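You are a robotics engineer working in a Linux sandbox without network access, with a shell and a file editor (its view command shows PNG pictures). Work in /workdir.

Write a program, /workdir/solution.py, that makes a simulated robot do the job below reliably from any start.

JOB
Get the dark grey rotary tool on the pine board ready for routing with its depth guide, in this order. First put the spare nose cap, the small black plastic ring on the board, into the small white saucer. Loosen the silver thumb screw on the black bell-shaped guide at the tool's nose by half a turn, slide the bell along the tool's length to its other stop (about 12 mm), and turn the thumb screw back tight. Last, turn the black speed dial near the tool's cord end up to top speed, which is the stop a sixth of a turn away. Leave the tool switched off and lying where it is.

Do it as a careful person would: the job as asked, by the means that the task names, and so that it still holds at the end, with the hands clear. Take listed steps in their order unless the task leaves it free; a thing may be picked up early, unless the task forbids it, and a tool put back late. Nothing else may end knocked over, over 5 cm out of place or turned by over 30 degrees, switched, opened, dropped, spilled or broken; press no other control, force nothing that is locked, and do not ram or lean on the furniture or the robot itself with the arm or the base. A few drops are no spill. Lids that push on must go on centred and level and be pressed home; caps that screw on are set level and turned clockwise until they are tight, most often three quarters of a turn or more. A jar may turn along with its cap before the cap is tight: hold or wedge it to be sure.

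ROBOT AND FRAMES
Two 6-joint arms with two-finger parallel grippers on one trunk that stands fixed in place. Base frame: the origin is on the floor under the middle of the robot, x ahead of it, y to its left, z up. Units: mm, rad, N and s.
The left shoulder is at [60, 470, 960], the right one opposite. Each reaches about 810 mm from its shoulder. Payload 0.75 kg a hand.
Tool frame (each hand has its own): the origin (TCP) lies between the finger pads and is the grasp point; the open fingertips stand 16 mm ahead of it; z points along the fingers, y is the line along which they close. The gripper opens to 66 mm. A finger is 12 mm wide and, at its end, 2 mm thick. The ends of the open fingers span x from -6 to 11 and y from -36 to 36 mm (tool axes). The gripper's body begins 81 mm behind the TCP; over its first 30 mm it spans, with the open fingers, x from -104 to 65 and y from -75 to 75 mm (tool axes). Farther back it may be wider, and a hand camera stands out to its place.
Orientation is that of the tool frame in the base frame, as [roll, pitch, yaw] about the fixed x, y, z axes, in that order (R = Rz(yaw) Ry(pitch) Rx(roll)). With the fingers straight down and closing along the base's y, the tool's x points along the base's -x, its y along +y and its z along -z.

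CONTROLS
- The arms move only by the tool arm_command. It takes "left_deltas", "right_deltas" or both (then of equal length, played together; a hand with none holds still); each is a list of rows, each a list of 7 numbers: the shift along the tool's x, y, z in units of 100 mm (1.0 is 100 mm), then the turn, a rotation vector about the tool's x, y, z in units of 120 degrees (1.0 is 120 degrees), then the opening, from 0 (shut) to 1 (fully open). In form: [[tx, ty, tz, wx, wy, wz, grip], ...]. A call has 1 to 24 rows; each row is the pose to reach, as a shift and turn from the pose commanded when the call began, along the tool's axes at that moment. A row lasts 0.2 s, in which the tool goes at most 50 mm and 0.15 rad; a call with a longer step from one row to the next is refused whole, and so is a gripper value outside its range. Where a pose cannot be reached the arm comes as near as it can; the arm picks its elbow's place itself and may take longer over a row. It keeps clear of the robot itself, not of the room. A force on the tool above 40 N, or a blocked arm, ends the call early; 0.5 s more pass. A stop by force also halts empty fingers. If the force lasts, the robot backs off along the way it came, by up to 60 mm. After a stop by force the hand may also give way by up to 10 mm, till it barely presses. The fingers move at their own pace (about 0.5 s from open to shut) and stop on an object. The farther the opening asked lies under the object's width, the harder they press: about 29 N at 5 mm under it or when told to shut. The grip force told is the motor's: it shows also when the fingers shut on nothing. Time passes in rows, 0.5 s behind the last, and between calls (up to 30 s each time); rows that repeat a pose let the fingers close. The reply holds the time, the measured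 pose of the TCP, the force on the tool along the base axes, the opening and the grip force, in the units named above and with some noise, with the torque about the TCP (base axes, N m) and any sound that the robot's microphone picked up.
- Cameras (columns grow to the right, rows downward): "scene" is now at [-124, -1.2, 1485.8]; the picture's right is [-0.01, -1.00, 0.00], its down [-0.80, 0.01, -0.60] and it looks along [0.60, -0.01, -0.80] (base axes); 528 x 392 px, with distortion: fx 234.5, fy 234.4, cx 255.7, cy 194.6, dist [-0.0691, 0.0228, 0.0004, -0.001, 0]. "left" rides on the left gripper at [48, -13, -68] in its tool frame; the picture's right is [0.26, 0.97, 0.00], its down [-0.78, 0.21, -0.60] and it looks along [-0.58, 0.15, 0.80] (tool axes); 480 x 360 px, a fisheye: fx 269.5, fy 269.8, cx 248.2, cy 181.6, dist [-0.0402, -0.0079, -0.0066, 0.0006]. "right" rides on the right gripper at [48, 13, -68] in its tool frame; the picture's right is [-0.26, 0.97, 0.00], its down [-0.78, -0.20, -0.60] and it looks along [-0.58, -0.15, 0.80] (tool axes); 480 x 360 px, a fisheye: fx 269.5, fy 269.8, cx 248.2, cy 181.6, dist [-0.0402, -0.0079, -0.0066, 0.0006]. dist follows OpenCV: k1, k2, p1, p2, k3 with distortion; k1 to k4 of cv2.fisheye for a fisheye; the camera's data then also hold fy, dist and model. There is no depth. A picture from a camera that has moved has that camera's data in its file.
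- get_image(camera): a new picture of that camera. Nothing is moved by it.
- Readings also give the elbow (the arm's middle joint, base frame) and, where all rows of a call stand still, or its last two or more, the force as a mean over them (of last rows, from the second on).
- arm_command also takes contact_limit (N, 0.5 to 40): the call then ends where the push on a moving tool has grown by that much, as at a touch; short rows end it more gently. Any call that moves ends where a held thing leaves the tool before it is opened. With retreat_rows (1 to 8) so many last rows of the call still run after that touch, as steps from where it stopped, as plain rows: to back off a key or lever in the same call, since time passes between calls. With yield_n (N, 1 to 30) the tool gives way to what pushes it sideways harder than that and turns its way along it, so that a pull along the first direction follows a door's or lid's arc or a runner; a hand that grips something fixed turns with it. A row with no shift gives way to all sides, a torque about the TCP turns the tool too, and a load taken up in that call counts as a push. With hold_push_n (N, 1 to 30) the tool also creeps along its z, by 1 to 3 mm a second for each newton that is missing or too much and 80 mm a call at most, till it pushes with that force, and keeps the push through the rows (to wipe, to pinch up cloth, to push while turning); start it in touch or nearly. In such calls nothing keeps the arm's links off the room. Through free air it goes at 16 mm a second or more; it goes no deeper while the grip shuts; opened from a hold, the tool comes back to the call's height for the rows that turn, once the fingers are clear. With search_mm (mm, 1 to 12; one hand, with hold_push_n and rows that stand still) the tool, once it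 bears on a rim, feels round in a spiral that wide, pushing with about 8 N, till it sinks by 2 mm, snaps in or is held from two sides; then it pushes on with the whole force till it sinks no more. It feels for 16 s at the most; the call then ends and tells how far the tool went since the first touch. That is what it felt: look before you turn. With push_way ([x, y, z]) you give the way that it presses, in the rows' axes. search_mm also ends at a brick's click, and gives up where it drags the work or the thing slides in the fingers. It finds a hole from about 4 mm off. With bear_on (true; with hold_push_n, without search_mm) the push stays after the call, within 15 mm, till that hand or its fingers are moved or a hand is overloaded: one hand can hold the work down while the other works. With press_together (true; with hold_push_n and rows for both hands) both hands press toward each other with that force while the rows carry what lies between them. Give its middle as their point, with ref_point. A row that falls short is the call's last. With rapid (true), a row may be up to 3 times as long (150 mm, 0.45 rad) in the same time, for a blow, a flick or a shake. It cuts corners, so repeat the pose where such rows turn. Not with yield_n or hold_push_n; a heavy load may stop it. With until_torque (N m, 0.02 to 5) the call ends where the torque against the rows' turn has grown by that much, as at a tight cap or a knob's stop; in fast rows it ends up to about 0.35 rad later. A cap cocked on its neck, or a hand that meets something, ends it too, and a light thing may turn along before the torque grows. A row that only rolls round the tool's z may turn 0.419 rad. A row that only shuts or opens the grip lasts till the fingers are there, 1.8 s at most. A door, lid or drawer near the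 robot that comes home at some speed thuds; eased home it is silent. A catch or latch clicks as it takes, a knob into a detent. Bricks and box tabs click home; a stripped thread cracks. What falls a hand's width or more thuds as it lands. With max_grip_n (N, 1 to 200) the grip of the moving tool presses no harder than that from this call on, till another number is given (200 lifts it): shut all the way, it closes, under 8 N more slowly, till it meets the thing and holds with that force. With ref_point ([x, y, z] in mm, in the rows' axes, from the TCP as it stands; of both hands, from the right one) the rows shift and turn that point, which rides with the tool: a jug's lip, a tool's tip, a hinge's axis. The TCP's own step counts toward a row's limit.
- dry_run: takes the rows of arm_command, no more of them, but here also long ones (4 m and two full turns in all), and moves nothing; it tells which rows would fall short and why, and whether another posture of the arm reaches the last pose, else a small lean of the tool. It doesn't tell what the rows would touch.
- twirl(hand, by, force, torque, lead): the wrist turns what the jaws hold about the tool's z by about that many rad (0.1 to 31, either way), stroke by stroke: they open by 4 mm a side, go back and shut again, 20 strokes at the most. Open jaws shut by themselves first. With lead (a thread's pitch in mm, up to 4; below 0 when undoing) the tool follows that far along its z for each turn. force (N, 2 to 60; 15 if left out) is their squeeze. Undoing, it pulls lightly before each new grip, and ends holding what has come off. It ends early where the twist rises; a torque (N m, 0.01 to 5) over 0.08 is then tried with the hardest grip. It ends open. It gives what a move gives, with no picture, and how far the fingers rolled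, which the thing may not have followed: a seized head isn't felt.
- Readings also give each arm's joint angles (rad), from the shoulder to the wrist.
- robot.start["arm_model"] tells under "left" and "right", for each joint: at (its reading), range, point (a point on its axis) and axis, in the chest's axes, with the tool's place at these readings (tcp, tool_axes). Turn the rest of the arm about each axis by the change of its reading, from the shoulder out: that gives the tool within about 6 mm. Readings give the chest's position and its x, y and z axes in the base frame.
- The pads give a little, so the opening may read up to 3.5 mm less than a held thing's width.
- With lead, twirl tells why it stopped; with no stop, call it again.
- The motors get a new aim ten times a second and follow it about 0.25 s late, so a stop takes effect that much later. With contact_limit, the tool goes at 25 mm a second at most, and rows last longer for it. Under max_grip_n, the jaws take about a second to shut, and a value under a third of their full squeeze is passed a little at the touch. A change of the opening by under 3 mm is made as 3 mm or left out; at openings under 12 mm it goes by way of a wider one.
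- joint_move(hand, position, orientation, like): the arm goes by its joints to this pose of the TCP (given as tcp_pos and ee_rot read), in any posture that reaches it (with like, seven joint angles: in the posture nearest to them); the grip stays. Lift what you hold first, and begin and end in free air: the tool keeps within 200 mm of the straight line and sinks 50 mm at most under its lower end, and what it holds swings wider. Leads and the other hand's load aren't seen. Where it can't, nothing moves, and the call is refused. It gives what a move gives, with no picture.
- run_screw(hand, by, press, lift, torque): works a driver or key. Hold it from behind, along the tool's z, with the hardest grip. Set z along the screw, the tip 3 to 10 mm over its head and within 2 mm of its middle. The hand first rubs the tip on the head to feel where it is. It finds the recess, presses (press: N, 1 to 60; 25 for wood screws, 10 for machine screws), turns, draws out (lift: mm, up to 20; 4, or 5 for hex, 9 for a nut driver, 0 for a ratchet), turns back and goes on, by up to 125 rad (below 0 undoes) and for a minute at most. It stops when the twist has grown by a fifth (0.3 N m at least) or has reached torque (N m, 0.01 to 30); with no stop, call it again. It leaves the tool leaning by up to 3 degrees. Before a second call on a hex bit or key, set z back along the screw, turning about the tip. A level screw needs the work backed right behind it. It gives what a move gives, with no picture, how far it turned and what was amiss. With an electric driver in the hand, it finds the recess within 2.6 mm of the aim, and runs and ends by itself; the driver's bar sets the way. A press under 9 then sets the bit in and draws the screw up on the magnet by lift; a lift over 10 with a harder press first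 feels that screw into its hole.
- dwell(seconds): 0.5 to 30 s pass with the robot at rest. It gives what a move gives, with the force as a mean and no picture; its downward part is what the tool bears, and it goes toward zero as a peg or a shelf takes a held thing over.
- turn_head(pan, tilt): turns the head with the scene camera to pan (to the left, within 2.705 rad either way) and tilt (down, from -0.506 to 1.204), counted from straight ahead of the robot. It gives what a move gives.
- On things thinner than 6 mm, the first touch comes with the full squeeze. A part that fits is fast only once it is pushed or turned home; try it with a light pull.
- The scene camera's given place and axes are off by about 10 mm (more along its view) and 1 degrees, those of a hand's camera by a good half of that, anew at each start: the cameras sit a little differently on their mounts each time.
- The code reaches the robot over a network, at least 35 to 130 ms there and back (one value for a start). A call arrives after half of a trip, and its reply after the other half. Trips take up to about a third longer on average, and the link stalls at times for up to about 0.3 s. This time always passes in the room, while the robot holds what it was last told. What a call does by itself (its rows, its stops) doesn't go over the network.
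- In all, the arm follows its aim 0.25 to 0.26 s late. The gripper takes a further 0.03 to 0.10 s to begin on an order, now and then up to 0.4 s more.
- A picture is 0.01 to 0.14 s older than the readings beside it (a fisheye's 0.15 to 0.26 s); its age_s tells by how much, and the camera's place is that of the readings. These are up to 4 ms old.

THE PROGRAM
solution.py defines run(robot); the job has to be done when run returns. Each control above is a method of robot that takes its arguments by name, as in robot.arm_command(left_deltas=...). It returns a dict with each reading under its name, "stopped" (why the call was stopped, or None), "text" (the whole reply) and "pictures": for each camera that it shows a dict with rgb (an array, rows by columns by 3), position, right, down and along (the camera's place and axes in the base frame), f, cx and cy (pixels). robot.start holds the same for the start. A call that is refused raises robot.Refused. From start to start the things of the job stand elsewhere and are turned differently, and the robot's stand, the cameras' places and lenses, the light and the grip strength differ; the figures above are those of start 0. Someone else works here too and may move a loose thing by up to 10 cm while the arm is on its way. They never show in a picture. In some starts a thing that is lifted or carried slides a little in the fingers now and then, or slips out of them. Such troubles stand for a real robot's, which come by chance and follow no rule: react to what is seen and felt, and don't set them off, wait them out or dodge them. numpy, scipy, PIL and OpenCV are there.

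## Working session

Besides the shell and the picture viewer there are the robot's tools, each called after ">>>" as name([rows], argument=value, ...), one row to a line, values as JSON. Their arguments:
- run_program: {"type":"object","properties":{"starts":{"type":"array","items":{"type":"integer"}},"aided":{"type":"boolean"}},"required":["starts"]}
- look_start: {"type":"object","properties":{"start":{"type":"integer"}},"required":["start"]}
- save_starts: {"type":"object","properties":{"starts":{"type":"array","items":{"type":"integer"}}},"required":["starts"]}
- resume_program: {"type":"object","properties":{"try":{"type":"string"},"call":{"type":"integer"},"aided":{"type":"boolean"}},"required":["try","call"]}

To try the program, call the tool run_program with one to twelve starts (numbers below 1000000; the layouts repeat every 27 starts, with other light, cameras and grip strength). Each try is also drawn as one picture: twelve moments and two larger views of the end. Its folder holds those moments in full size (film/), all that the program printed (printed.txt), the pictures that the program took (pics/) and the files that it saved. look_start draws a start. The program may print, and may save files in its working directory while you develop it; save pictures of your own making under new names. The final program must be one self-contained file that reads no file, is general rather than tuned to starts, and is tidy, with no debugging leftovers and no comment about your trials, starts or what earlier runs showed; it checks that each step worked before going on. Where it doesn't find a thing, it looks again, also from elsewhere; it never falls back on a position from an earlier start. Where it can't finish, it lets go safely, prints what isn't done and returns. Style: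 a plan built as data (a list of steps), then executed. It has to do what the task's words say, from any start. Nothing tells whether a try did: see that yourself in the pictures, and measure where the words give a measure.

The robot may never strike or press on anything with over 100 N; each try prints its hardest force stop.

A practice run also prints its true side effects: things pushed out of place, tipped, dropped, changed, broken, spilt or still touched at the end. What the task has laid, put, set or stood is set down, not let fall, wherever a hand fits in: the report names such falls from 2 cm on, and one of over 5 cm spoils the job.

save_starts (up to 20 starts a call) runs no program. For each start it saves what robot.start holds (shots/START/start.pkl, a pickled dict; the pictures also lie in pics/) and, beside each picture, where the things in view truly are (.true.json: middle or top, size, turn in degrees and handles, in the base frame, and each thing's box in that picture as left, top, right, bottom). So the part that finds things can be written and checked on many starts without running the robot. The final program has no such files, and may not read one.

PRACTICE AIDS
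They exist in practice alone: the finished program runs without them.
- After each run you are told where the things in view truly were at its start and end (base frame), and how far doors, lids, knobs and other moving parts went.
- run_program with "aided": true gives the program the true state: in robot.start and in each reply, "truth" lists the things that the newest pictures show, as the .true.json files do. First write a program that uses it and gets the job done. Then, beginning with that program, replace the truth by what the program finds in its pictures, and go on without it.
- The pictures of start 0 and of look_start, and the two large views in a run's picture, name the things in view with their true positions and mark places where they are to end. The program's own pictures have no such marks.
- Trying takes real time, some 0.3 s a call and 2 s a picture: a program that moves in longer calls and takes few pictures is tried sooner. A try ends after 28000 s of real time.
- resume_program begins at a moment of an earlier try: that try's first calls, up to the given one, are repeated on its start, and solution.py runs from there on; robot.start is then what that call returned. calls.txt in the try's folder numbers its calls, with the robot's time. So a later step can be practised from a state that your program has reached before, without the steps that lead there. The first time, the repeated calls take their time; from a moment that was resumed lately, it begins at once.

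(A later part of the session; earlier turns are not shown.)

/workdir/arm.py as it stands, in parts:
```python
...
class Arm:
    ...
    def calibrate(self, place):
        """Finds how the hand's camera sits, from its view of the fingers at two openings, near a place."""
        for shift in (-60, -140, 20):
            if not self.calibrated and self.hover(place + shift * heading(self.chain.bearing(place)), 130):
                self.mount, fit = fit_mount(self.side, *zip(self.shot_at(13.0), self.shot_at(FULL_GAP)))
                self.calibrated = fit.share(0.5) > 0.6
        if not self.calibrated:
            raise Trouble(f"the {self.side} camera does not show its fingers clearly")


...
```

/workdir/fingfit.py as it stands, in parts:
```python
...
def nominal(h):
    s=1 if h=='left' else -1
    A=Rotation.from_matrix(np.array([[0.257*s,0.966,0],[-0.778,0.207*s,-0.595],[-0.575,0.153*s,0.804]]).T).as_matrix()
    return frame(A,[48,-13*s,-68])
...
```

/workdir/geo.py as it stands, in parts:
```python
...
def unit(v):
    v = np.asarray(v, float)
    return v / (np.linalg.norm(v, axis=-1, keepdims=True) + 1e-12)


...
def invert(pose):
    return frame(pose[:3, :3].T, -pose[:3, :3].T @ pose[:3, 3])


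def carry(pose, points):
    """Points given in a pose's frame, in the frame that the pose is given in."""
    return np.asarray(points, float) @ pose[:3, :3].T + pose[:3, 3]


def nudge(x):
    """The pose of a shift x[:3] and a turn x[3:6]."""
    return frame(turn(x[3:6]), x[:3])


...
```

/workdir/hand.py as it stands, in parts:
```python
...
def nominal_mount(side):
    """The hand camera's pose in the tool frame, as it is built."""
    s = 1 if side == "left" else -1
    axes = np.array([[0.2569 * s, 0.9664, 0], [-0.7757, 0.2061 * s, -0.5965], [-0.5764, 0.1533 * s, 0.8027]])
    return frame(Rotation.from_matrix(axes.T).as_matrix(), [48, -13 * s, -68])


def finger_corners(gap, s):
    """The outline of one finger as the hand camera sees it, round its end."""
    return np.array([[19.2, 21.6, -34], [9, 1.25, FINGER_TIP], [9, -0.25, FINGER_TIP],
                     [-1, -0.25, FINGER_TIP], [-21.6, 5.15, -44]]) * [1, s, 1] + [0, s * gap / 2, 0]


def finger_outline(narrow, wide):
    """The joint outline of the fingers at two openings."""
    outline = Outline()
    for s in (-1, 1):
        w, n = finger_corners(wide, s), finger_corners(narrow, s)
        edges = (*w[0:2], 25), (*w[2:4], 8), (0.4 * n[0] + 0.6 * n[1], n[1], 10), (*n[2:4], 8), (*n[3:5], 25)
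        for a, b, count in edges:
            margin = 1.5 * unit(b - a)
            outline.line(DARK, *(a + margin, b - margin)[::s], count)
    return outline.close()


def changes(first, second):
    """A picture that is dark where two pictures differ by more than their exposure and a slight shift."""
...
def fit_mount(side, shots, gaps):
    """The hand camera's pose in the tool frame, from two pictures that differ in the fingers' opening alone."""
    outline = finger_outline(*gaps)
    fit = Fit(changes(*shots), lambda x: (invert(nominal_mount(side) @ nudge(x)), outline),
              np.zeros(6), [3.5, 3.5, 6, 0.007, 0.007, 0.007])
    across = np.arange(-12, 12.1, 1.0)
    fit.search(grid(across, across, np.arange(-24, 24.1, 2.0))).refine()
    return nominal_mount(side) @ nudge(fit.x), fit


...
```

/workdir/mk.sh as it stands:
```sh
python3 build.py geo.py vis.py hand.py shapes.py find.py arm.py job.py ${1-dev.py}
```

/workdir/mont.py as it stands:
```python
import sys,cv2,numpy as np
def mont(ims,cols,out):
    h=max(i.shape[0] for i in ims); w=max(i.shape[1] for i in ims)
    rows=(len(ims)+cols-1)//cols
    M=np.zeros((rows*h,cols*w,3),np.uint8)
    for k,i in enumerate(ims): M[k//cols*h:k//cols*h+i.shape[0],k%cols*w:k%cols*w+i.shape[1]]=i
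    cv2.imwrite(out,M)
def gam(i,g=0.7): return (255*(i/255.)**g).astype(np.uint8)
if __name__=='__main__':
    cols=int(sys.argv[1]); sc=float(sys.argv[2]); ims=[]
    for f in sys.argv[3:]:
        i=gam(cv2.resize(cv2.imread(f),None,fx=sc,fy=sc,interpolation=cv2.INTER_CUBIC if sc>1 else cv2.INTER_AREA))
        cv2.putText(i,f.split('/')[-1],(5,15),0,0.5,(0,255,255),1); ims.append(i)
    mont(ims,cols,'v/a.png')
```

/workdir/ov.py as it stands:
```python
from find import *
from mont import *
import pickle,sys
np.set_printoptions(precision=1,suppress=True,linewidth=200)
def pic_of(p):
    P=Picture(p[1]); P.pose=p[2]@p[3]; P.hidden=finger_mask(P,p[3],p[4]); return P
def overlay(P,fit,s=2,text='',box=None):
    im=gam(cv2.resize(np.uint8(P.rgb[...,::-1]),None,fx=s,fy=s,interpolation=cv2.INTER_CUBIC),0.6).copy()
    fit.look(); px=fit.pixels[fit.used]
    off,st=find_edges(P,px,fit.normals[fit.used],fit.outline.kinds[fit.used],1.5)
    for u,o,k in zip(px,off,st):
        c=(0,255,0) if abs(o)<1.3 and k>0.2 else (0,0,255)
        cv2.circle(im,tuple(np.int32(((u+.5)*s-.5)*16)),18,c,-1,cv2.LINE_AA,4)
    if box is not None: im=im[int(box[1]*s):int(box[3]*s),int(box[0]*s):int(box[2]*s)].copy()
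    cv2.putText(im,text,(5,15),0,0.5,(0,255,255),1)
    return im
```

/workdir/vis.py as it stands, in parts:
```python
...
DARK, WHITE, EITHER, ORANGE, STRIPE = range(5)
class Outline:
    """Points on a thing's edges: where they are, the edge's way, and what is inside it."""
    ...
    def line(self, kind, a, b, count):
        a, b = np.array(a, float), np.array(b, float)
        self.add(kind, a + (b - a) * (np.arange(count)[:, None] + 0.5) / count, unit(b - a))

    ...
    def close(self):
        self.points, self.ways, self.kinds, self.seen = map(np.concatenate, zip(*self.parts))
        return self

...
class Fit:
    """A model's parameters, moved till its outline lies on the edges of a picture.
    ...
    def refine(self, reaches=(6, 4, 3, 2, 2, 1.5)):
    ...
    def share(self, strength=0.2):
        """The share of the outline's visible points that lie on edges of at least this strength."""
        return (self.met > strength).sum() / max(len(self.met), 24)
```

```bash
cd /workdir; for r in runs/027_*; do echo "## $r"; grep -E 'Could|STOP|SOUND|LOST|False|real|done|face|mount' $r/printed.txt | cut -c1-150; done; for r in runs/027_*; do grep -c 'trim' $r/printed.txt; done | tr '\n' ' '; cat runs/027_*/printed.txt | grep -o -E 'see [0-9]+. sh [0-9./]+' | awk '{n=split($4,a,"/"); m=0; for(i=1;i<=n;i++) if(a[i]>m) m=a[i]; print m}' | sort -n | head -8 | tr '\n' ' '
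```

```text
## runs/027_start40
  mount right [ 5.5 -0.7  5.8] 0.76
  mount left [-2.9  4.8 -2.1] 0.79
> face 32.0 t 367.2 | screw 0.2 506 -36 838 bell 12.0 dial 154.7 yaw 178.0
> face 60.0 t 386.1 | screw -0.0 506 -36 838 bell 12.0 dial 180.0 yaw 179.0
All steps are done.
real 1240 s 
## runs/027_start45
  mount right [ 4.6  0.1 -1.6] 0.72
  mount left [6.  1.1 3.2] 0.88
> held False gap 13.7 miss [0.5 1.3 2.6] ang 26 t 301.8 | screw 17.3 506 -39 838 bell 12.0 dial 120.0 yaw 179.0
> face 34.0 t 389.3 | screw 0.2 507 -38 838 bell 12.0 dial 154.4 yaw 180.0
> face 60.0 t 409.1 | screw -0.0 507 -38 838 bell 12.0 dial 180.0 yaw -180.0
All steps are done.
real 1326 s 
## runs/027_start46
  mount right [ 1.8 -2.9 -3.4] 0.86
  mount left [1.2 1.1 8.1] 0.77
> face 38.0 t 400.2 | screw 0.9 502 14 838 bell 12.0 dial 159.7 yaw 178.0
> face 58.0 t 419.9 | screw 0.0 503 13 838 bell 12.0 dial 180.0 yaw 179.0
All steps are done.
real 1322 s 
## runs/027_start47
  mount right [-4.8  5.6  0.6] 0.83
  mount left [ 7.1 -1.6  5.5] 0.81
> face 36.0 t 362.8 | screw 0.1 461 16 838 bell 12.0 dial 157.5 yaw -179.0
> face 58.0 t 382.6 | screw -0.0 460 16 838 bell 12.0 dial 180.0 yaw -179.0
All steps are done.
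real 1170 s 
## runs/027_start48
  mount right [-2.4  2.9 -4.4] 0.81
  mount left [ -2.7  -2.3 -12.3] 0.89
> held False gap 13.8 miss [1.  1.2 7.5] ang 26 t 256.2 | screw 129.7 451 63 838 bell 12.0 dial 120.0 yaw 178.0
> face 40.0 t 373.5 | screw -0.0 450 66 839 bell 12.0 dial 161.9 yaw 177.0
> face 60.0 t 393.4 | screw 0.0 451 66 838 bell 12.0 dial 180.0 yaw 177.0
All steps are done.
real 1249 s 
## runs/027_start49
  mount right [ 3.3 -2.   7. ] 0.68
  mount left [-3.3 -3.1 -2.9] 0.76
> face 40.0 t 364.7 | screw 0.5 504 15 838 bell 12.0 dial 160.1 yaw 178.0
> face 58.0 t 383.5 | screw 0.2 503 15 838 bell 12.0 dial 180.0 yaw 179.0
All steps are done.
real 1213 s 
## runs/027_start50
  mount right [ 0.9 -3.3 -5.2] 0.88
  mount left [-7.   8.   0.4] 0.65
> face 38.0 t 378.8 | screw 0.1 501 -36 838 bell 12.0 dial 157.9 yaw 178.0
> face 60.0 t 399.0 | screw 0.0 501 -36 838 bell 12.0 dial 180.0 yaw 179.0
All steps are done.
real 1258 s 
## runs/027_start52
  mount right [ 2.1 -0.   2.2] 0.82
  mount left [ 2.2 -2.3 -5.7] 0.86
> face 40.0 t 375.8 | screw 0.9 509 16 838 bell 12.0 dial 159.8 yaw -180.0
> face 62.0 t 396.9 | screw 0.3 507 15 838 bell 12.0 dial 180.0 yaw -179.0
All steps are done.
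real 1248 s 
## runs/027_start53
  mount right [ 2.   4.1 -7.9] 0.84
  mount left [  1.    0.6 -10.7] 0.80
> face 38.0 t 374.4 | screw 0.2 511 16 838 bell 12.0 dial 158.9 yaw -179.0
> face 58.0 t 396.2 | screw -0.0 511 15 838 bell 12.0 dial 180.0 yaw -179.0
All steps are done.
real 1249 s 
16 17 16 16 17 16 16 16 16 0.61 0.63 0.66 0.66 0.66 0.66 0.67 0.67 
```

View /workdir/runs/027_start48/film.png

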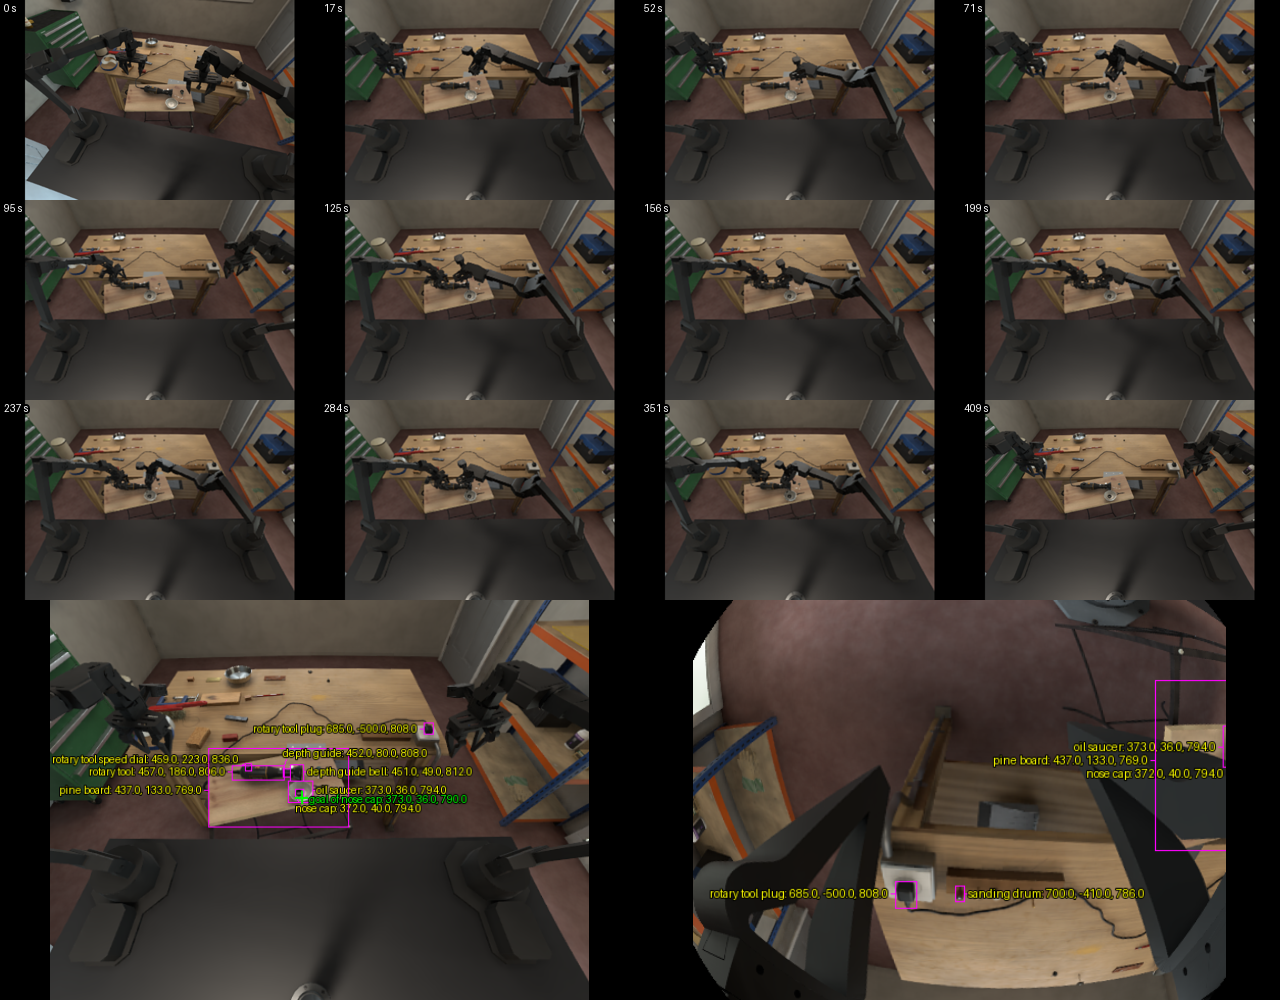

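```bash
cd /workdir; cat > o8.py <<'EOF'
from ov import *
import hand
ims=[]
for a in sys.argv[1:]:
    run,side=a.split(':')
    pics,lags,hist=pickle.load(open(f'runs/{run}/log.pkl','rb'))
    ii=[i for i,p in enumerate(pics) if p[0]==side][:2]
    shots=[pics[i][1] for i in ii]; gaps=[pics[i][4] for i in ii]
    m,f=fit_mount(side,shots,gaps); print(a,ii,f.x,f.share(0.5),f.share(0.3))
    ims+= [gam(np.uint8(s['rgb'])[...,::-1].copy(),0.7) for s in shots[:1]]+[overlay(f.picture,f,1)]
mont(ims,2,'v/a.png')
EOF
python3 o8.py 027_start50:left 027_start49:right; awk '/== tighten/{f=1} /by its thumb/{f=0} f' runs/027_start48/printed.txt | cut -c1-150 | head -14
```

```text
027_start50:left [11, 12] [-7.   8.   0.4 -0.  -0.  -0. ] 0.6513157894736842 0.6513157894736842
027_start49:right [1, 2] [ 3.3 -2.   7.   0.  -0.   0. ] 0.6845637583892618 0.6845637583892618
== tighten the thumb screw
  see 50r sh 0.67 sl 12.0 d 0.9 0.2 
  see 51r sh 0.78 sl 12.0 d 3.5 0.8 
  trim True 1 elbow 0.72 lean 29 z [-2.3 -0.5] [-0.5 -1.  -0.5]
  see 52r sh 0.77 sl 11.9 d 0.8 0.1 
> held True gap 13.5 miss [0.5 0.2 0.4] ang 26 t 234.7 | screw 178.0 453 65 838 bell 11.5 dial 120.0 yaw 178.0
  see 53r sh 0.68 sl 12.0 d 5.5 0.8 
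> held True gap 13.5 miss [1.  0.2 0.3] ang -25 t 242.2 | screw 129.5 451 63 838 bell 12.0 dial 120.0 yaw 178.0
  see 54r sh 0.76 sl 12.0 d 0.2 0.3 
  see 55r sh 0.80 sl 11.9 d 3.7 1.0 
  trim True 7 elbow 0.73 lean 30 z [-7.  -2.4 -2.1 -2.  -1.9 -1.8 -1.6  0.5] [ 0.2 -0.2  0.5]
  see 56r sh 0.82 sl 12.0 d 0.5 0.4 
> held False gap 13.8 miss [1.  1.2 7.5] ang 26 t 256.2 | screw 129.7 451 63 838 bell 12.0 dial 120.0 yaw 178.0
  see 57r sh 0.82 sl 12.0 d 0.6 0.4 
```

View /workdir/v/a.png

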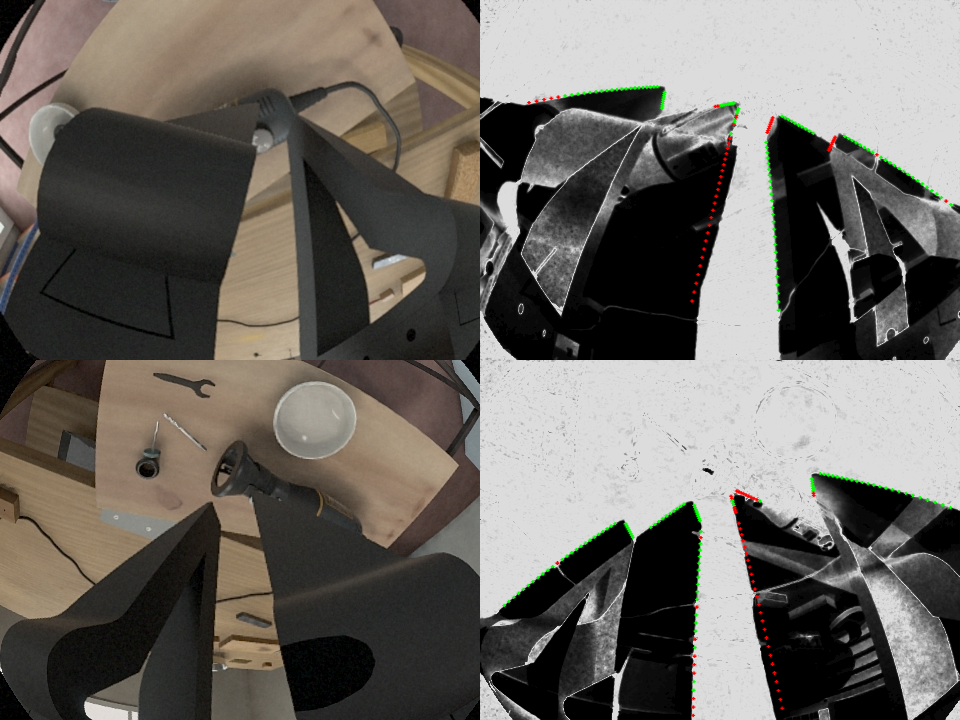

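```bash
cd /workdir; cat > o9.py <<'EOF'
from ov import *
import hand,os
old=hand.finger_outline
def fo(side):
  def f(narrow,wide):
    outline = Outline()
    for s in (-1, 1):
        w, n = finger_corners(wide, s), finger_corners(narrow, s)
        edges = [(*w[0:2], 25), (*w[2:4], 8), (0.4 * n[0] + 0.6 * n[1], n[1], 10), (*n[2:4], 8), (*n[3:5], 25)]
        if s*nominal_mount(side)[1,3]>0: edges=edges[:-1]
        for a, b, count in edges:
            margin = 1.5 * unit(b - a)
            outline.line(DARK, *(a + margin, b - margin)[::s], count)
    return outline.close()
  return f
for run in sorted(os.listdir('runs')):
  if run[:3] in('026','027'):
    pics,lags,hist=pickle.load(open(f'runs/{run}/log.pkl','rb'))
    out=run
    for side in('left','right'):
        ii=[i for i,p in enumerate(pics) if p[0]==side][:2]
        shots=[pics[i][1] for i in ii]; gaps=[pics[i][4] for i in ii]
        hand.finger_outline=old; m,f=fit_mount(side,shots,gaps)
        hand.finger_outline=fo(side); m2,f2=fit_mount(side,shots,gaps)
        pt=np.array([5,0,13.5]); d=carry(m2@invert(m),pt)-pt
        out+=' | %.2f %.2f %s'%(f.share(.5),f2.share(.5),d)
    print(out)
EOF
python3 o9.py; for r in 027_start49 027_start50; do python3 rp.py dial $r | head -1;  python3 rp.py loosen $r | head -1; done
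```

```text
026_start17 | 0.84 0.91 [ 0. -0. -0.] | 0.87 0.94 [ 0.2  0.1 -0.6]
026_start32 | 0.78 0.86 [ 0. -0. -0.] | 0.68 0.82 [-0. -0.  0.]
026_start40 | 0.84 0.87 [ 0.  -0.1  0. ] | 0.76 0.91 [-0. -0.  0.]
026_start41 | 0.85 0.87 [-0.  -0.1  0.1] | 0.81 0.88 [ 0.   0.1 -0. ]
026_start42 | 0.85 0.94 [ 0. -0. -0.] | 0.87 0.98 [ 0.  0. -0.]
026_start43 | 0.85 0.94 [ 0. -0. -0.] | 0.83 0.94 [ 0.  0. -0.]
027_start40 | 0.79 0.87 [-0. -0.  0.] | 0.76 0.89 [ 0. -0. -0.]
027_start45 | 0.88 0.95 [-0.  -0.1  0.1] | 0.72 0.86 [-0.  0.  0.]
027_start46 | 0.77 0.87 [ 0. -0.  0.] | 0.86 0.92 [ 0.   0.  -0.1]
027_start47 | 0.81 0.90 [-0.  -0.1  0. ] | 0.83 0.93 [ 0.  0. -0.]
027_start48 | 0.89 0.97 [-0.  0.  0.] | 0.81 0.93 [ 0.  0. -0.]
027_start49 | 0.76 0.91 [ 0.  0. -0.] | 0.68 0.82 [-0. -0.  0.]
027_start50 | 0.65 0.77 [-0. -0.  0.] | 0.88 0.94 [ 0.  0. -0.]
027_start52 | 0.86 0.91 [ 0.1 -0.  -0.1] | 0.82 0.87 [-0.  0.  0.]
027_start53 | 0.80 0.90 [ 0.9 -0.4 -2.3] | 0.84 0.92 [ 0.3  0.2 -0.7]
027_start49 12 share 0.85 min 0.80 rms [1.4 1.3 1.1 0.5] worst z -2.3 at 89 minslide 12 inhand [ 5.1  0.2 13.6] [1.3 0.1 0.3] 
027_start49 22 share 0.75 min 0.60 rms [0.7 1.5 1.7 1.1] worst z 3.0 at 35 minslide 0 inhand [ 4.8 -0.6 14.1] [1.1 0.1 1.1] 
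027_start50 12 share 0.83 min 0.73 rms [1.6 0.6 1.6 0.9] worst z -2.9 at 87 minslide 12 inhand [ 4.2  0.3 13.5] [0.4 0.3 0.5] 
027_start50 22 share 0.75 min 0.71 rms [1.4 4.8 6.  1.2] worst z -9.1 at 41 minslide 0 inhand [ 4.2 -0.6 13.3] [0.8 0.2 0.4] 
```

```bash
cd /workdir; cat > o9.py <<'EOF'
from ov import *
import hand,os
rng=np.random.default_rng(0)
for run in sorted(os.listdir('runs')):
  if run[:3] in('027',):
    pics,lags,hist=pickle.load(open(f'runs/{run}/log.pkl','rb'))
    out=run
    for side in('left','right'):
        ii=[i for i,p in enumerate(pics) if p[0]==side][:2]
        shots=[pics[i][1] for i in ii]; gaps=[pics[i][4] for i in ii]
        m,f=fit_mount(side,shots,gaps); pt=np.array([5,0,13.5]); worst=(0,0); true=f.share(.5); x0=f.x.copy()
        for k in range(60):
            f.x=x0+np.r_[rng.normal(size=3)*[2,2,6],0,0,0]; f.refine()
            d=np.linalg.norm(carry(nominal_mount(side)@nudge(f.x)@invert(m),pt)-pt)
            if d>3.5: worst=max(worst,(f.share(.5),d))
        out+=' | %.2f false %.2f d %.1f'%(true,*worst)
    print(out)
EOF
python3 o9.py
```

```text
027_start40 | 0.79 false 0.33 d 3.8 | 0.76 false 0.29 d 6.4
027_start45 | 0.88 false 0.35 d 4.1 | 0.72 false 0.22 d 4.7
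027_start46 | 0.77 false 0.24 d 7.2 | 0.86 false 0.34 d 5.8
027_start47 | 0.81 false 0.31 d 5.8 | 0.83 false 0.48 d 4.9
027_start48 | 0.89 false 0.27 d 9.1 | 0.81 false 0.41 d 3.7
027_start49 | 0.76 false 0.36 d 5.0 | 0.68 false 0.59 d 3.7
027_start50 | 0.65 false 0.56 d 5.4 | 0.88 false 0.24 d 4.8
027_start52 | 0.86 false 0.28 d 5.4 | 0.82 false 0.36 d 3.9
027_start53 | 0.80 false 0.78 d 5.4 | 0.84 false 0.49 d 10.4
```

```bash
cd /workdir; cat > o9.py <<'EOF'
from ov import *
import hand,os
rng=np.random.default_rng(0); ims=[]
np.set_printoptions(precision=3)
for run,side in [('027_start53','left'),('027_start50','left'),('027_start49','right')]:
    pics,lags,hist=pickle.load(open(f'runs/{run}/log.pkl','rb'))
    ii=[i for i,p in enumerate(pics) if p[0]==side][:2]
    shots=[pics[i][1] for i in ii]; gaps=[pics[i][4] for i in ii]
    m,f=fit_mount(side,shots,gaps); pt=np.array([5,0,13.5]); worst=(0,0,0); true=f.share(.5); x0=f.x.copy()
    ims.append(overlay(f.picture,f,2,box=(0,70,480,330)))
    for k in range(100):
        f.x=x0+np.r_[rng.normal(size=3)*[2,2,6],0,0,0]; f.refine()
        d=np.linalg.norm(carry(nominal_mount(side)@nudge(f.x)@invert(m),pt)-pt)
        if d>3.5 and f.share(.5)>worst[0]: worst=(f.share(.5),d,f.x.copy())
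    f.x=worst[2]; ims.append(overlay(f.picture,f,2,box=(0,70,480,330)))
    f.refine().refine(); print(run,gaps,true,x0,worst,f.x,f.share(.5))
mont(ims,2,'v/a.png')
EOF
python3 o9.py
```

```text
027_start53 [12.8, 66.0] 0.7960526315789473 [  0.959   0.593 -10.655   0.003   0.003  -0.002] (np.float64(0.7960526315789473), np.float64(4.704307854258631), array([  0.95 ,   0.627, -10.771,   0.002,   0.003,  -0.002])) [  0.95    0.627 -10.771   0.002   0.003  -0.002] 0.7960526315789473
027_start50 [13.2, 66.1] 0.6513157894736842 [-7.016  8.006  0.423 -0.008 -0.005 -0.002] (np.float64(0.5533333333333333), np.float64(5.789042238080604), array([-7.019,  8.013,  0.41 , -0.008, -0.005, -0.002])) [-7.019  8.013  0.41  -0.008 -0.005 -0.002] 0.6513157894736842
027_start49 [13.0, 66.0] 0.6845637583892618 [ 3.331 -2.049  6.972  0.002 -0.002  0.   ] (np.float64(0.2052980132450331), np.float64(7.961664412687756), array([-1.95 , -0.818,  1.159,  0.001, -0.001,  0.   ])) [-1.95  -0.818  1.159  0.001 -0.001  0.   ] 0.2052980132450331
```

View /workdir/v/a.png

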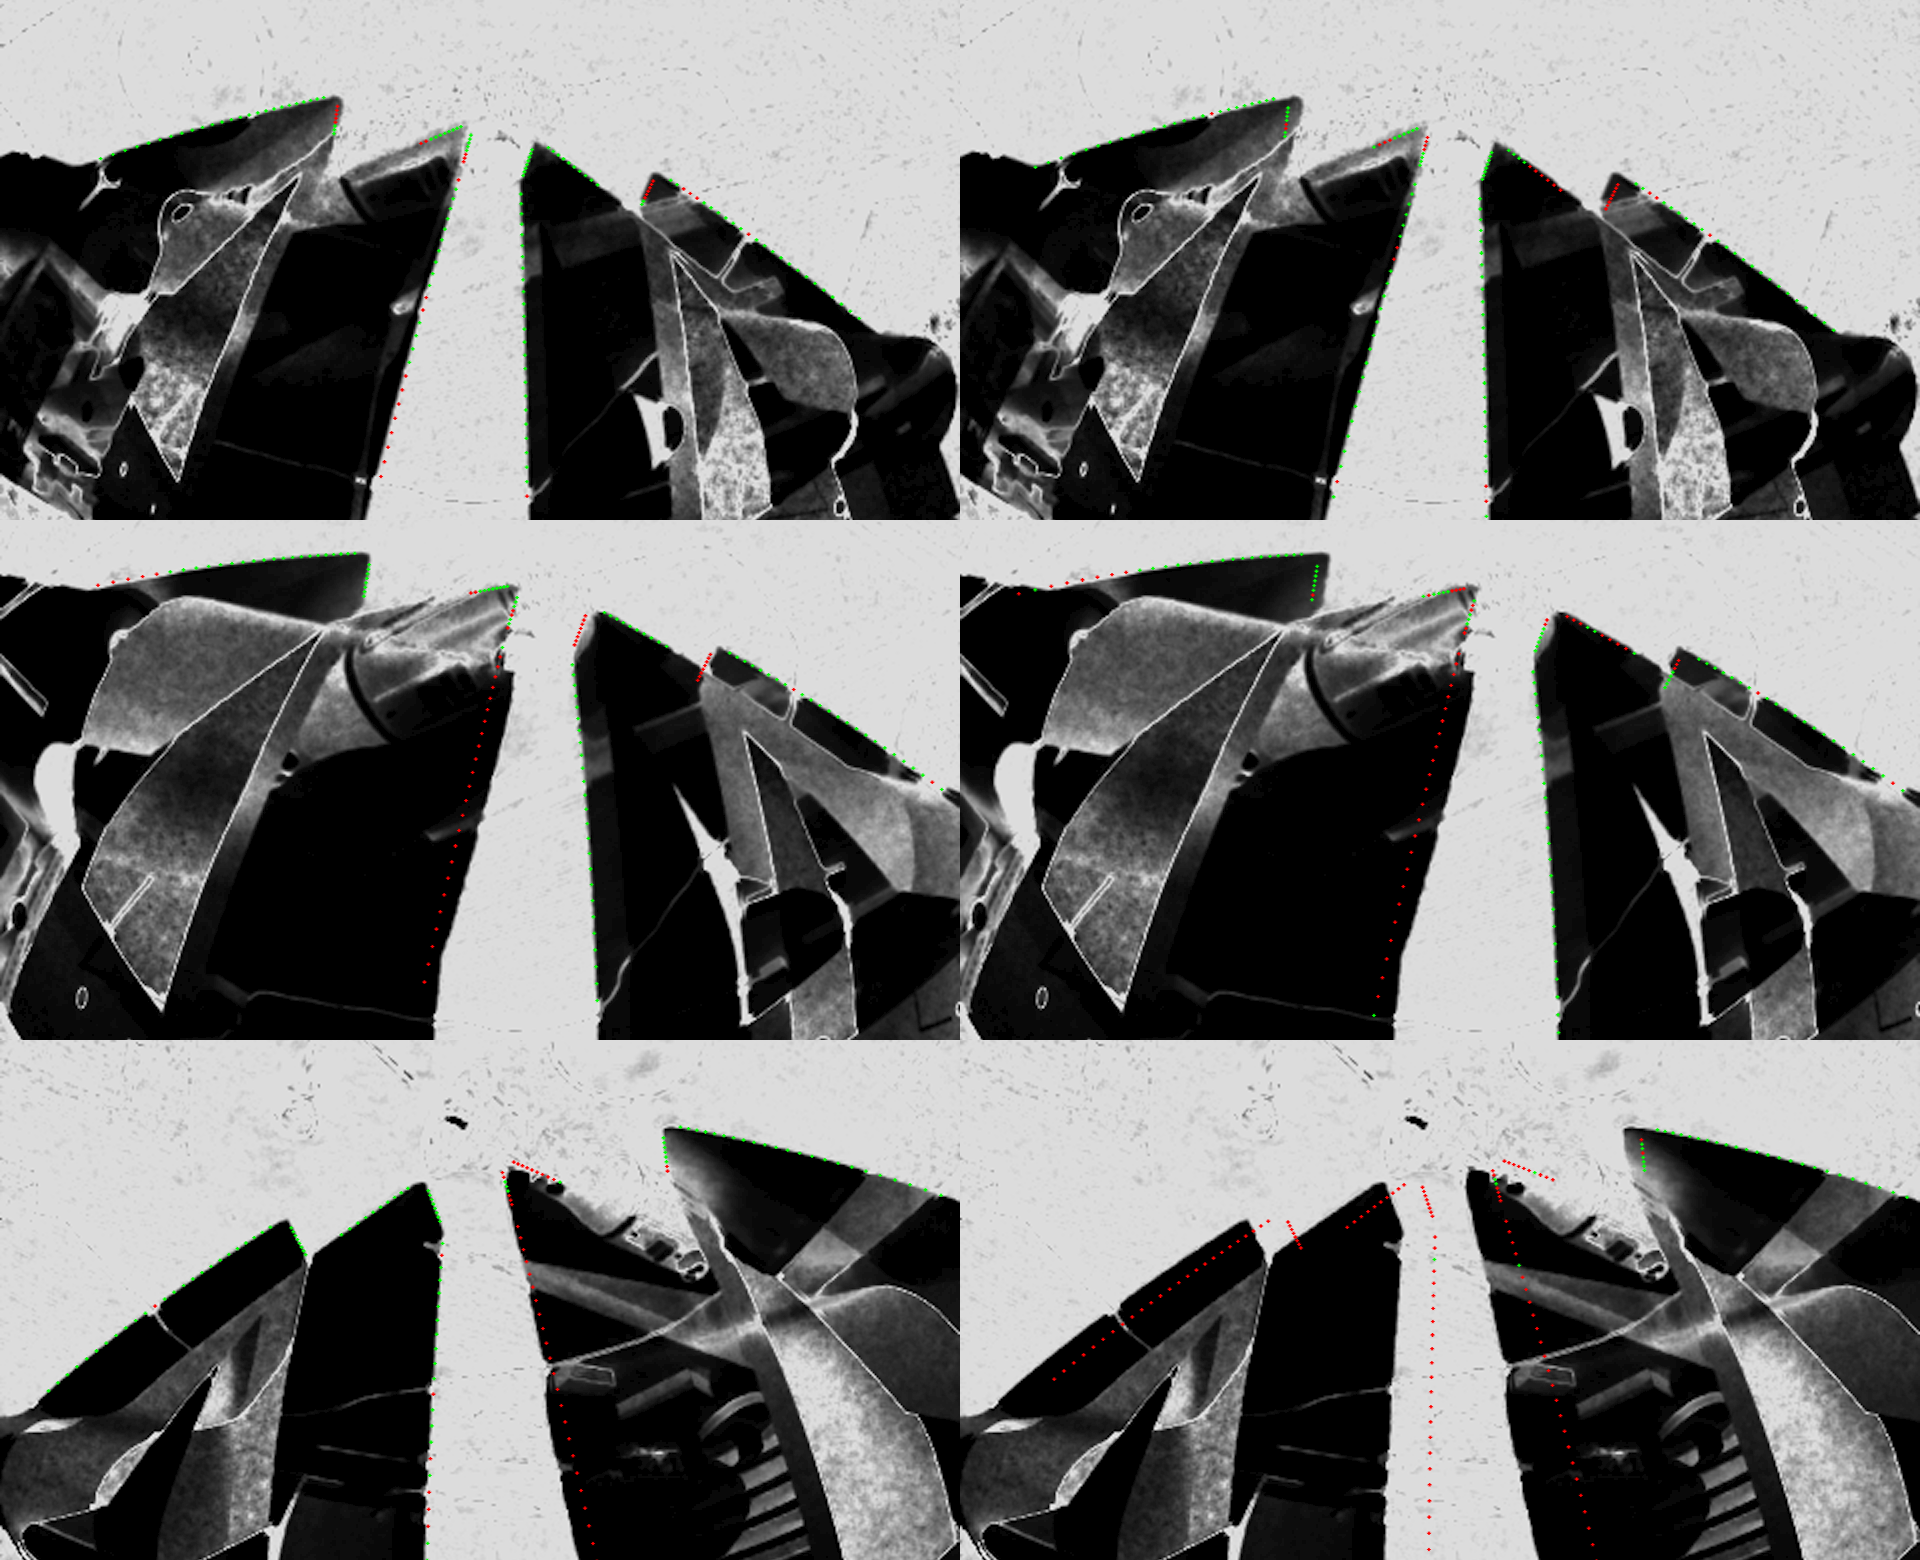

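```bash
cd /workdir; cp hand.py hand_v27.py; python3 - <<'EOF'
def sub(f,a,b):
    s=open(f).read(); assert a in s,(f,a); open(f,'w').write(s.replace(a,b))
sub('hand.py','''def finger_outline(narrow, wide):
    """The joint outline of the fingers at two openings."""
''','''def finger_outline(eye, narrow, wide):
    """The joint outline of the fingers at two openings. The inner side shows only on the one farther from the eye."""
''')
sub('hand.py','''        edges = (*w[0:2], 25), (*w[2:4], 8), (0.4 * n[0] + 0.6 * n[1], n[1], 10), (*n[2:4], 8), (*n[3:5], 25)
        for a, b, count in edges:
''','''        edges = [(*w[0:2], 25), (*w[2:4], 14), (0.4 * n[0] + 0.6 * n[1], n[1], 10), (*n[2:4], 8)]
        for a, b, count in edges + [(*n[3:5], 20)] * bool(s * eye[1] < 0):
''')
sub('hand.py','''    outline = finger_outline(*gaps)
    fit = Fit(changes(*shots), lambda x: (invert(nominal_mount(side) @ nudge(x)), outline),
              np.zeros(6), [3.5, 3.5, 6, 0.007, 0.007, 0.007])
''','''    nominal = nominal_mount(side)
    outline = finger_outline(nominal[:3, 3], *gaps)
    fit = Fit(changes(*shots), lambda x: (invert(nominal @ nudge(x)), outline),
              np.zeros(6), [3.5, 3.5, 6, 0.007, 0.007, 0.007])
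''')
sub('hand.py','    return nominal_mount(side) @ nudge(fit.x), fit','    return nominal @ nudge(fit.x), fit')
EOF
cat > o9.py <<'EOF'
from ov import *
import hand,os
rng=np.random.default_rng(0)
for run in sorted(os.listdir('runs')):
  if run[:3] in('026','027'):
    pics,lags,hist=pickle.load(open(f'runs/{run}/log.pkl','rb'))
    out=run
    for side in('left','right'):
        ii=[i for i,p in enumerate(pics) if p[0]==side][:3]
        shots=[pics[i][1] for i in ii[:2]]; gaps=[pics[i][4] for i in ii[:2]]
        m,f=fit_mount(side,shots,gaps); pt=np.array([5,0,13.5]); worst=(0,0); true=f.share(.5); x0=f.x.copy()
        dd=carry(m@invert(pics[ii[2]][3]),pt)-pt
        for k in range(60):
            f.x=x0+np.r_[rng.normal(size=3)*[2,2,6],0,0,0]; f.refine()
            d=np.linalg.norm(carry(nominal_mount(side)@nudge(f.x)@invert(m),pt)-pt)
            if d>2.5: worst=max(worst,(f.share(.5),d))
        out+=' | %.2f false %.2f d %.1f %s'%(true,*worst,dd)
    print(out)
EOF
python3 o9.py
```

```text
026_start17 | 0.92 false 0.45 d 7.0 [ 0. -0. -0.] | 0.93 false 0.37 d 12.7 [ 0.3  0.2 -0.9]
026_start32 | 0.86 false 0.34 d 4.4 [-0.  -0.   0.1] | 0.81 false 0.29 d 3.1 [-0.  -0.1  0.1]
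026_start40 | 0.88 false 0.52 d 4.5 [ 0.  -0.1  0. ] | 0.90 false 0.27 d 4.6 [-0.  0.  0.]
026_start41 | 0.90 false 0.28 d 2.7 [-0. -0.  0.] | 0.88 false 0.36 d 11.2 [-0.  0.  0.]
026_start42 | 0.93 false 0.25 d 4.1 [ 0. -0. -0.] | 0.97 false 0.41 d 7.7 [-0.  0.  0.]
026_start43 | 0.94 false 0.32 d 7.4 [ 0. -0. -0.] | 0.93 false 0.65 d 7.1 [ 0. -0. -0.]
027_start40 | 0.87 false 0.39 d 3.5 [ 0. -0. -0.] | 0.90 false 0.30 d 10.2 [ 0.  0. -0.]
027_start45 | 0.95 false 0.35 d 3.1 [-0.  -0.1  0.1] | 0.82 false 0.28 d 5.9 [-0. -0.  0.]
027_start46 | 0.89 false 0.32 d 5.9 [-0. -0.  0.] | 0.92 false 0.27 d 6.2 [ 0.1  0.1 -0.1]
027_start47 | 0.92 false 0.42 d 7.4 [-0.  -0.1  0. ] | 0.92 false 0.35 d 6.3 [ 0.   0.  -0.1]
027_start48 | 0.96 false 0.56 d 2.8 [ 0.1  0.  -0.1] | 0.92 false 0.25 d 5.5 [ 0.   0.  -0.1]
027_start49 | 0.90 false 0.68 d 5.5 [-0.   0.   0.1] | 0.83 false 0.22 d 3.8 [-0. -0.  0.]
027_start50 | 0.80 false 0.35 d 4.8 [-0.2 -0.1  0.8] | 0.95 false 0.39 d 4.6 [ 0.  0. -0.]
027_start52 | 0.89 false 0.31 d 3.0 [-0.  0.  0.] | 0.89 false 0.27 d 7.7 [0. 0. 0.]
027_start53 | 0.90 false 0.76 d 3.0 [ 1.  -0.4 -2.7] | 0.93 false 0.47 d 11.8 [ 0.4  0.3 -0.9]
```

```bash
cd /workdir; sed -i 's/self.calibrated = fit.share(0.5) > 0.6$/self.calibrated = fit.share(0.5) > 0.7/' arm.py; grep -n 'share(0.5) >' arm.py; sh mk.sh; python3 -c "import solution"
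```

```text
273:                self.calibrated = fit.share(0.5) > 0.7
```

>>> run_program(starts=[54,55,56,57,58,59,60,61,62,63,64,65], aided=true)

```text
start 54: the program ran to its end; ended at 406 s after 249 calls; force stops 0; side effects: none; picture: runs/028_start54/film.png
truly, at the start (base frame, mm): nose cap middle [565.0, -76.0, 786.0], turned 90.0 degrees; oil saucer middle [411.0, 71.0, 794.0], turned -180.0 degrees; depth guide bell middle [510.0, 10.0, 812.0], slid to -0.0 (shut 0.0, open 12.0); rotary tool speed dial middle [510.0, 173.0, 835.0], turned to 120.0 degrees (shut 0.0, open 180.0); rotary tool power switch middle [510.0, 139.0, 834.0], slid to 0.0 (shut 0.0, open 13.0); collet wrench middle [460.0, -87.0, 780.0], turned 99.0 degrees; rotary tool middle [510.0, 136.0, 805.0], turned -180.0 degrees; depth guide middle [510.0, 29.0, 808.0], turned -180.0 degrees; pine board middle [487.0, 83.0, 769.0], turned 104.0 degrees; disc grinding stone middle [528.0, -84.0, 785.0], turned -74.0 degrees
truly, at the end (base frame, mm): nose cap middle [413.0, 74.0, 794.0], turned 125.0 degrees; oil saucer middle [410.0, 70.0, 794.0], turned -179.0 degrees; depth guide bell middle [509.0, -2.0, 812.0], slid to 12.0 (shut 0.0, open 12.0); rotary tool speed dial middle [506.0, 173.0, 836.0], turned to 180.0 degrees (shut 0.0, open 180.0); rotary tool middle [507.0, 136.0, 806.0], turned -179.0 degrees; collet wrench middle [460.0, -87.0, 780.0], turned 99.0 degrees; pine board middle [487.0, 83.0, 769.0], turned 104.0 degrees
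truly, parts that move: depth guide bell slides from 0 (shut) to 12 (open) mm: -0 at the start, -0 to 12 on the way, 12 at the end; rotary tool speed dial turns from 0 (shut) to 180 (open) degrees: 120 at the start, 120 to 180 on the way, 180 at the end; rotary tool power switch slides from 0 (shut) to 13 (open) mm: 0 at the start, 0 to 0 on the way, -0 at the end; depth guide thumb screw turns from 0 (shut) to 180 (open) degrees: 0 at the start, 0 to 180 on the way, 0 at the end; shaft lock button slides from 0 (shut) to 3 (open) mm: -0 at the start, -0 to -0 on the way, -0 at the end; collet nut turns from 0 (shut) to 180 (open) degrees: 0 at the start, 0 to 0 on the way, 0 at the end; rotary tool spindle turns from 0 (shut) to 360 (open) degrees: 0 at the start, 0 to 0 on the way, -0 at the end
.......................................................................................................................................................................................................................................................................................................................................................................................................................................................................................................................................................................................................................................................................................................................................................................................................................................................................................................................................................................................................................................................................................................................................................................................................................................................................................................................................................................................................................................................................................................................................................................................................................................................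............................................................................................................................................................................................................................................................................................................................................................................................................................................................................................................................................................................................................................................................................................................................................................................................................................................................................................................................................

start 55: the program ran to its end; ended at 435 s after 269 calls; force stops 0; side effects: none; picture: runs/028_start55/film.png
truly, at the start (base frame, mm): nose cap middle [515.0, -26.0, 786.0], turned 90.0 degrees; oil saucer middle [348.0, 194.0, 794.0], turned 69.0 degrees; depth guide thumb screw middle [460.0, 77.0, 838.0], turned to 0.0 degrees (shut 0.0, open 180.0); depth guide bell middle [460.0, 60.0, 812.0], slid to -0.0 (shut 0.0, open 12.0); rotary tool speed dial middle [460.0, 223.0, 835.0], turned to 120.0 degrees (shut 0.0, open 180.0); collet wrench middle [410.0, -37.0, 780.0], turned 99.0 degrees; spiral cutting bit middle [459.0, -8.0, 780.0], turned 163.0 degrees; disc grinding stone middle [478.0, -34.0, 785.0], turned -74.0 degrees; depth guide middle [460.0, 79.0, 808.0], turned -180.0 degrees; rotary tool power switch middle [460.0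, 189.0, 834.0], slid to 0.0 (shut 0.0, open 13.0); rotary tool middle [460.0, 186.0, 805.0], turned -180.0 degrees; pine board middle [437.0, 133.0, 769.0], turned 104.0 degrees
truly, at the end (base frame, mm): nose cap middle [351.0, 194.0, 794.0], turned 136.0 degrees; oil saucer middle [346.0, 187.0, 794.0], turned 71.0 degrees; depth guide thumb screw middle [453.0, 63.0, 838.0], turned to 0.9 degrees (shut 0.0, open 180.0); depth guide bell middle [452.0, 47.0, 812.0], slid to 12.0 (shut 0.0, open 12.0); rotary tool speed dial middle [458.0, 221.0, 836.0], turned to 180.0 degrees (shut 0.0, open 180.0); rotary tool middle [456.0, 184.0, 806.0], turned 178.0 degrees; shaft lock button middle [454.0, 105.0, 825.0], slid to -0.0 (shut 0.0, open 3.0); pine board middle [437.0, 132.0, 769.0], turned 104.0 degrees; depth guide middle [453.0, 78.0, 808.0], turned 178.0 degrees; rotary tool plug middle [685.0, -500.0, 808.0], turned 90.0 degrees; sanding drum middle [700.0, -410.0, 786.0], turned 90.0 degrees; wire brush wheel middle [700.0, -378.0, 784.0], turned 90.0 degrees; felt polishing bob middle [700.0, -346.0, 785.0], turned 90.0 degrees
truly, parts that move: depth guide thumb screw turns from 0 (shut) to 180 (open) degrees: 0 at the start, 0 to 180 on the way, 0.9 at the end; depth guide bell slides from 0 (shut) to 12 (open) mm: -0 at the start, -0 to 12 on the way, 12 at the end; rotary tool speed dial turns from 0 (shut) to 180 (open) degrees: 120 at the start, 119.9 to 180 on the way, 180 at the end; rotary tool power switch slides from 0 (shut) to 13 (open) mm: 0 at the start, 0 to 0 on the way, -0 at the end; shaft lock button slides from 0 (shut) to 3 (open) mm: -0 at the start, -0 to -0 on the way, -0 at the end; collet nut turns from 0 (shut) to 180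 (open) degrees: 0 at the start, 0 to 0 on the way, 0 at the end; rotary tool spindle turns from 0 (shut) to 360 (open) degrees: 0 at the start, 0 to 0 on the way, -0 at the end
..............................................................................................................................................................................................................................................................................................................................................................................................................................................................................................................................................................................................................................................................................................................................................................................................................................................................................................................................................................................................................................................................................................................................................................................................................................................................................................................................................................................................................................................................................................................................................................................................................................................................................................................................................................................................................................................................................................................................................................................................................................................................................................................................................................................................................................................................................................................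.....................................................................................................................................................................................................................................................................................

start 56: the program ran to its end; ended at 396 s after 245 calls; force stops 0; side effects: none; picture: runs/028_start56/film.png
truly, at the start (base frame, mm): nose cap middle [565.0, -126.0, 786.0], turned 90.0 degrees; oil saucer middle [405.0, 92.0, 794.0], turned 151.0 degrees; depth guide bell middle [510.0, -39.0, 812.0], slid to -0.0 (shut 0.0, open 12.0); rotary tool speed dial middle [510.0, 123.0, 835.0], turned to 120.0 degrees (shut 0.0, open 180.0); rotary tool power switch middle [510.0, 89.0, 834.0], slid to 0.0 (shut 0.0, open 13.0); rotary tool middle [510.0, 86.0, 805.0], turned -180.0 degrees; pine board middle [487.0, 33.0, 769.0], turned 104.0 degrees; depth guide middle [510.0, -21.0, 808.0], turned -180.0 degrees; collet wrench middle [460.0, -137.0, 780.0], turned 99.0 degrees
truly, at the end (base frame, mm): nose cap middle [408.0, 95.0, 794.0], turned 117.0 degrees; oil saucer middle [406.0, 92.0, 794.0], turned 149.0 degrees; depth guide bell middle [517.0, -53.0, 812.0], slid to 12.0 (shut 0.0, open 12.0); rotary tool speed dial middle [508.0, 121.0, 836.0], turned to 180.0 degrees (shut 0.0, open 180.0); collet wrench middle [460.0, -137.0, 780.0], turned 99.0 degrees; disc grinding stone middle [528.0, -134.0, 785.0], turned -74.0 degrees; spiral cutting bit middle [509.0, -108.0, 780.0], turned 163.0 degrees; rotary tool middle [510.0, 85.0, 806.0], turned -177.0 degrees
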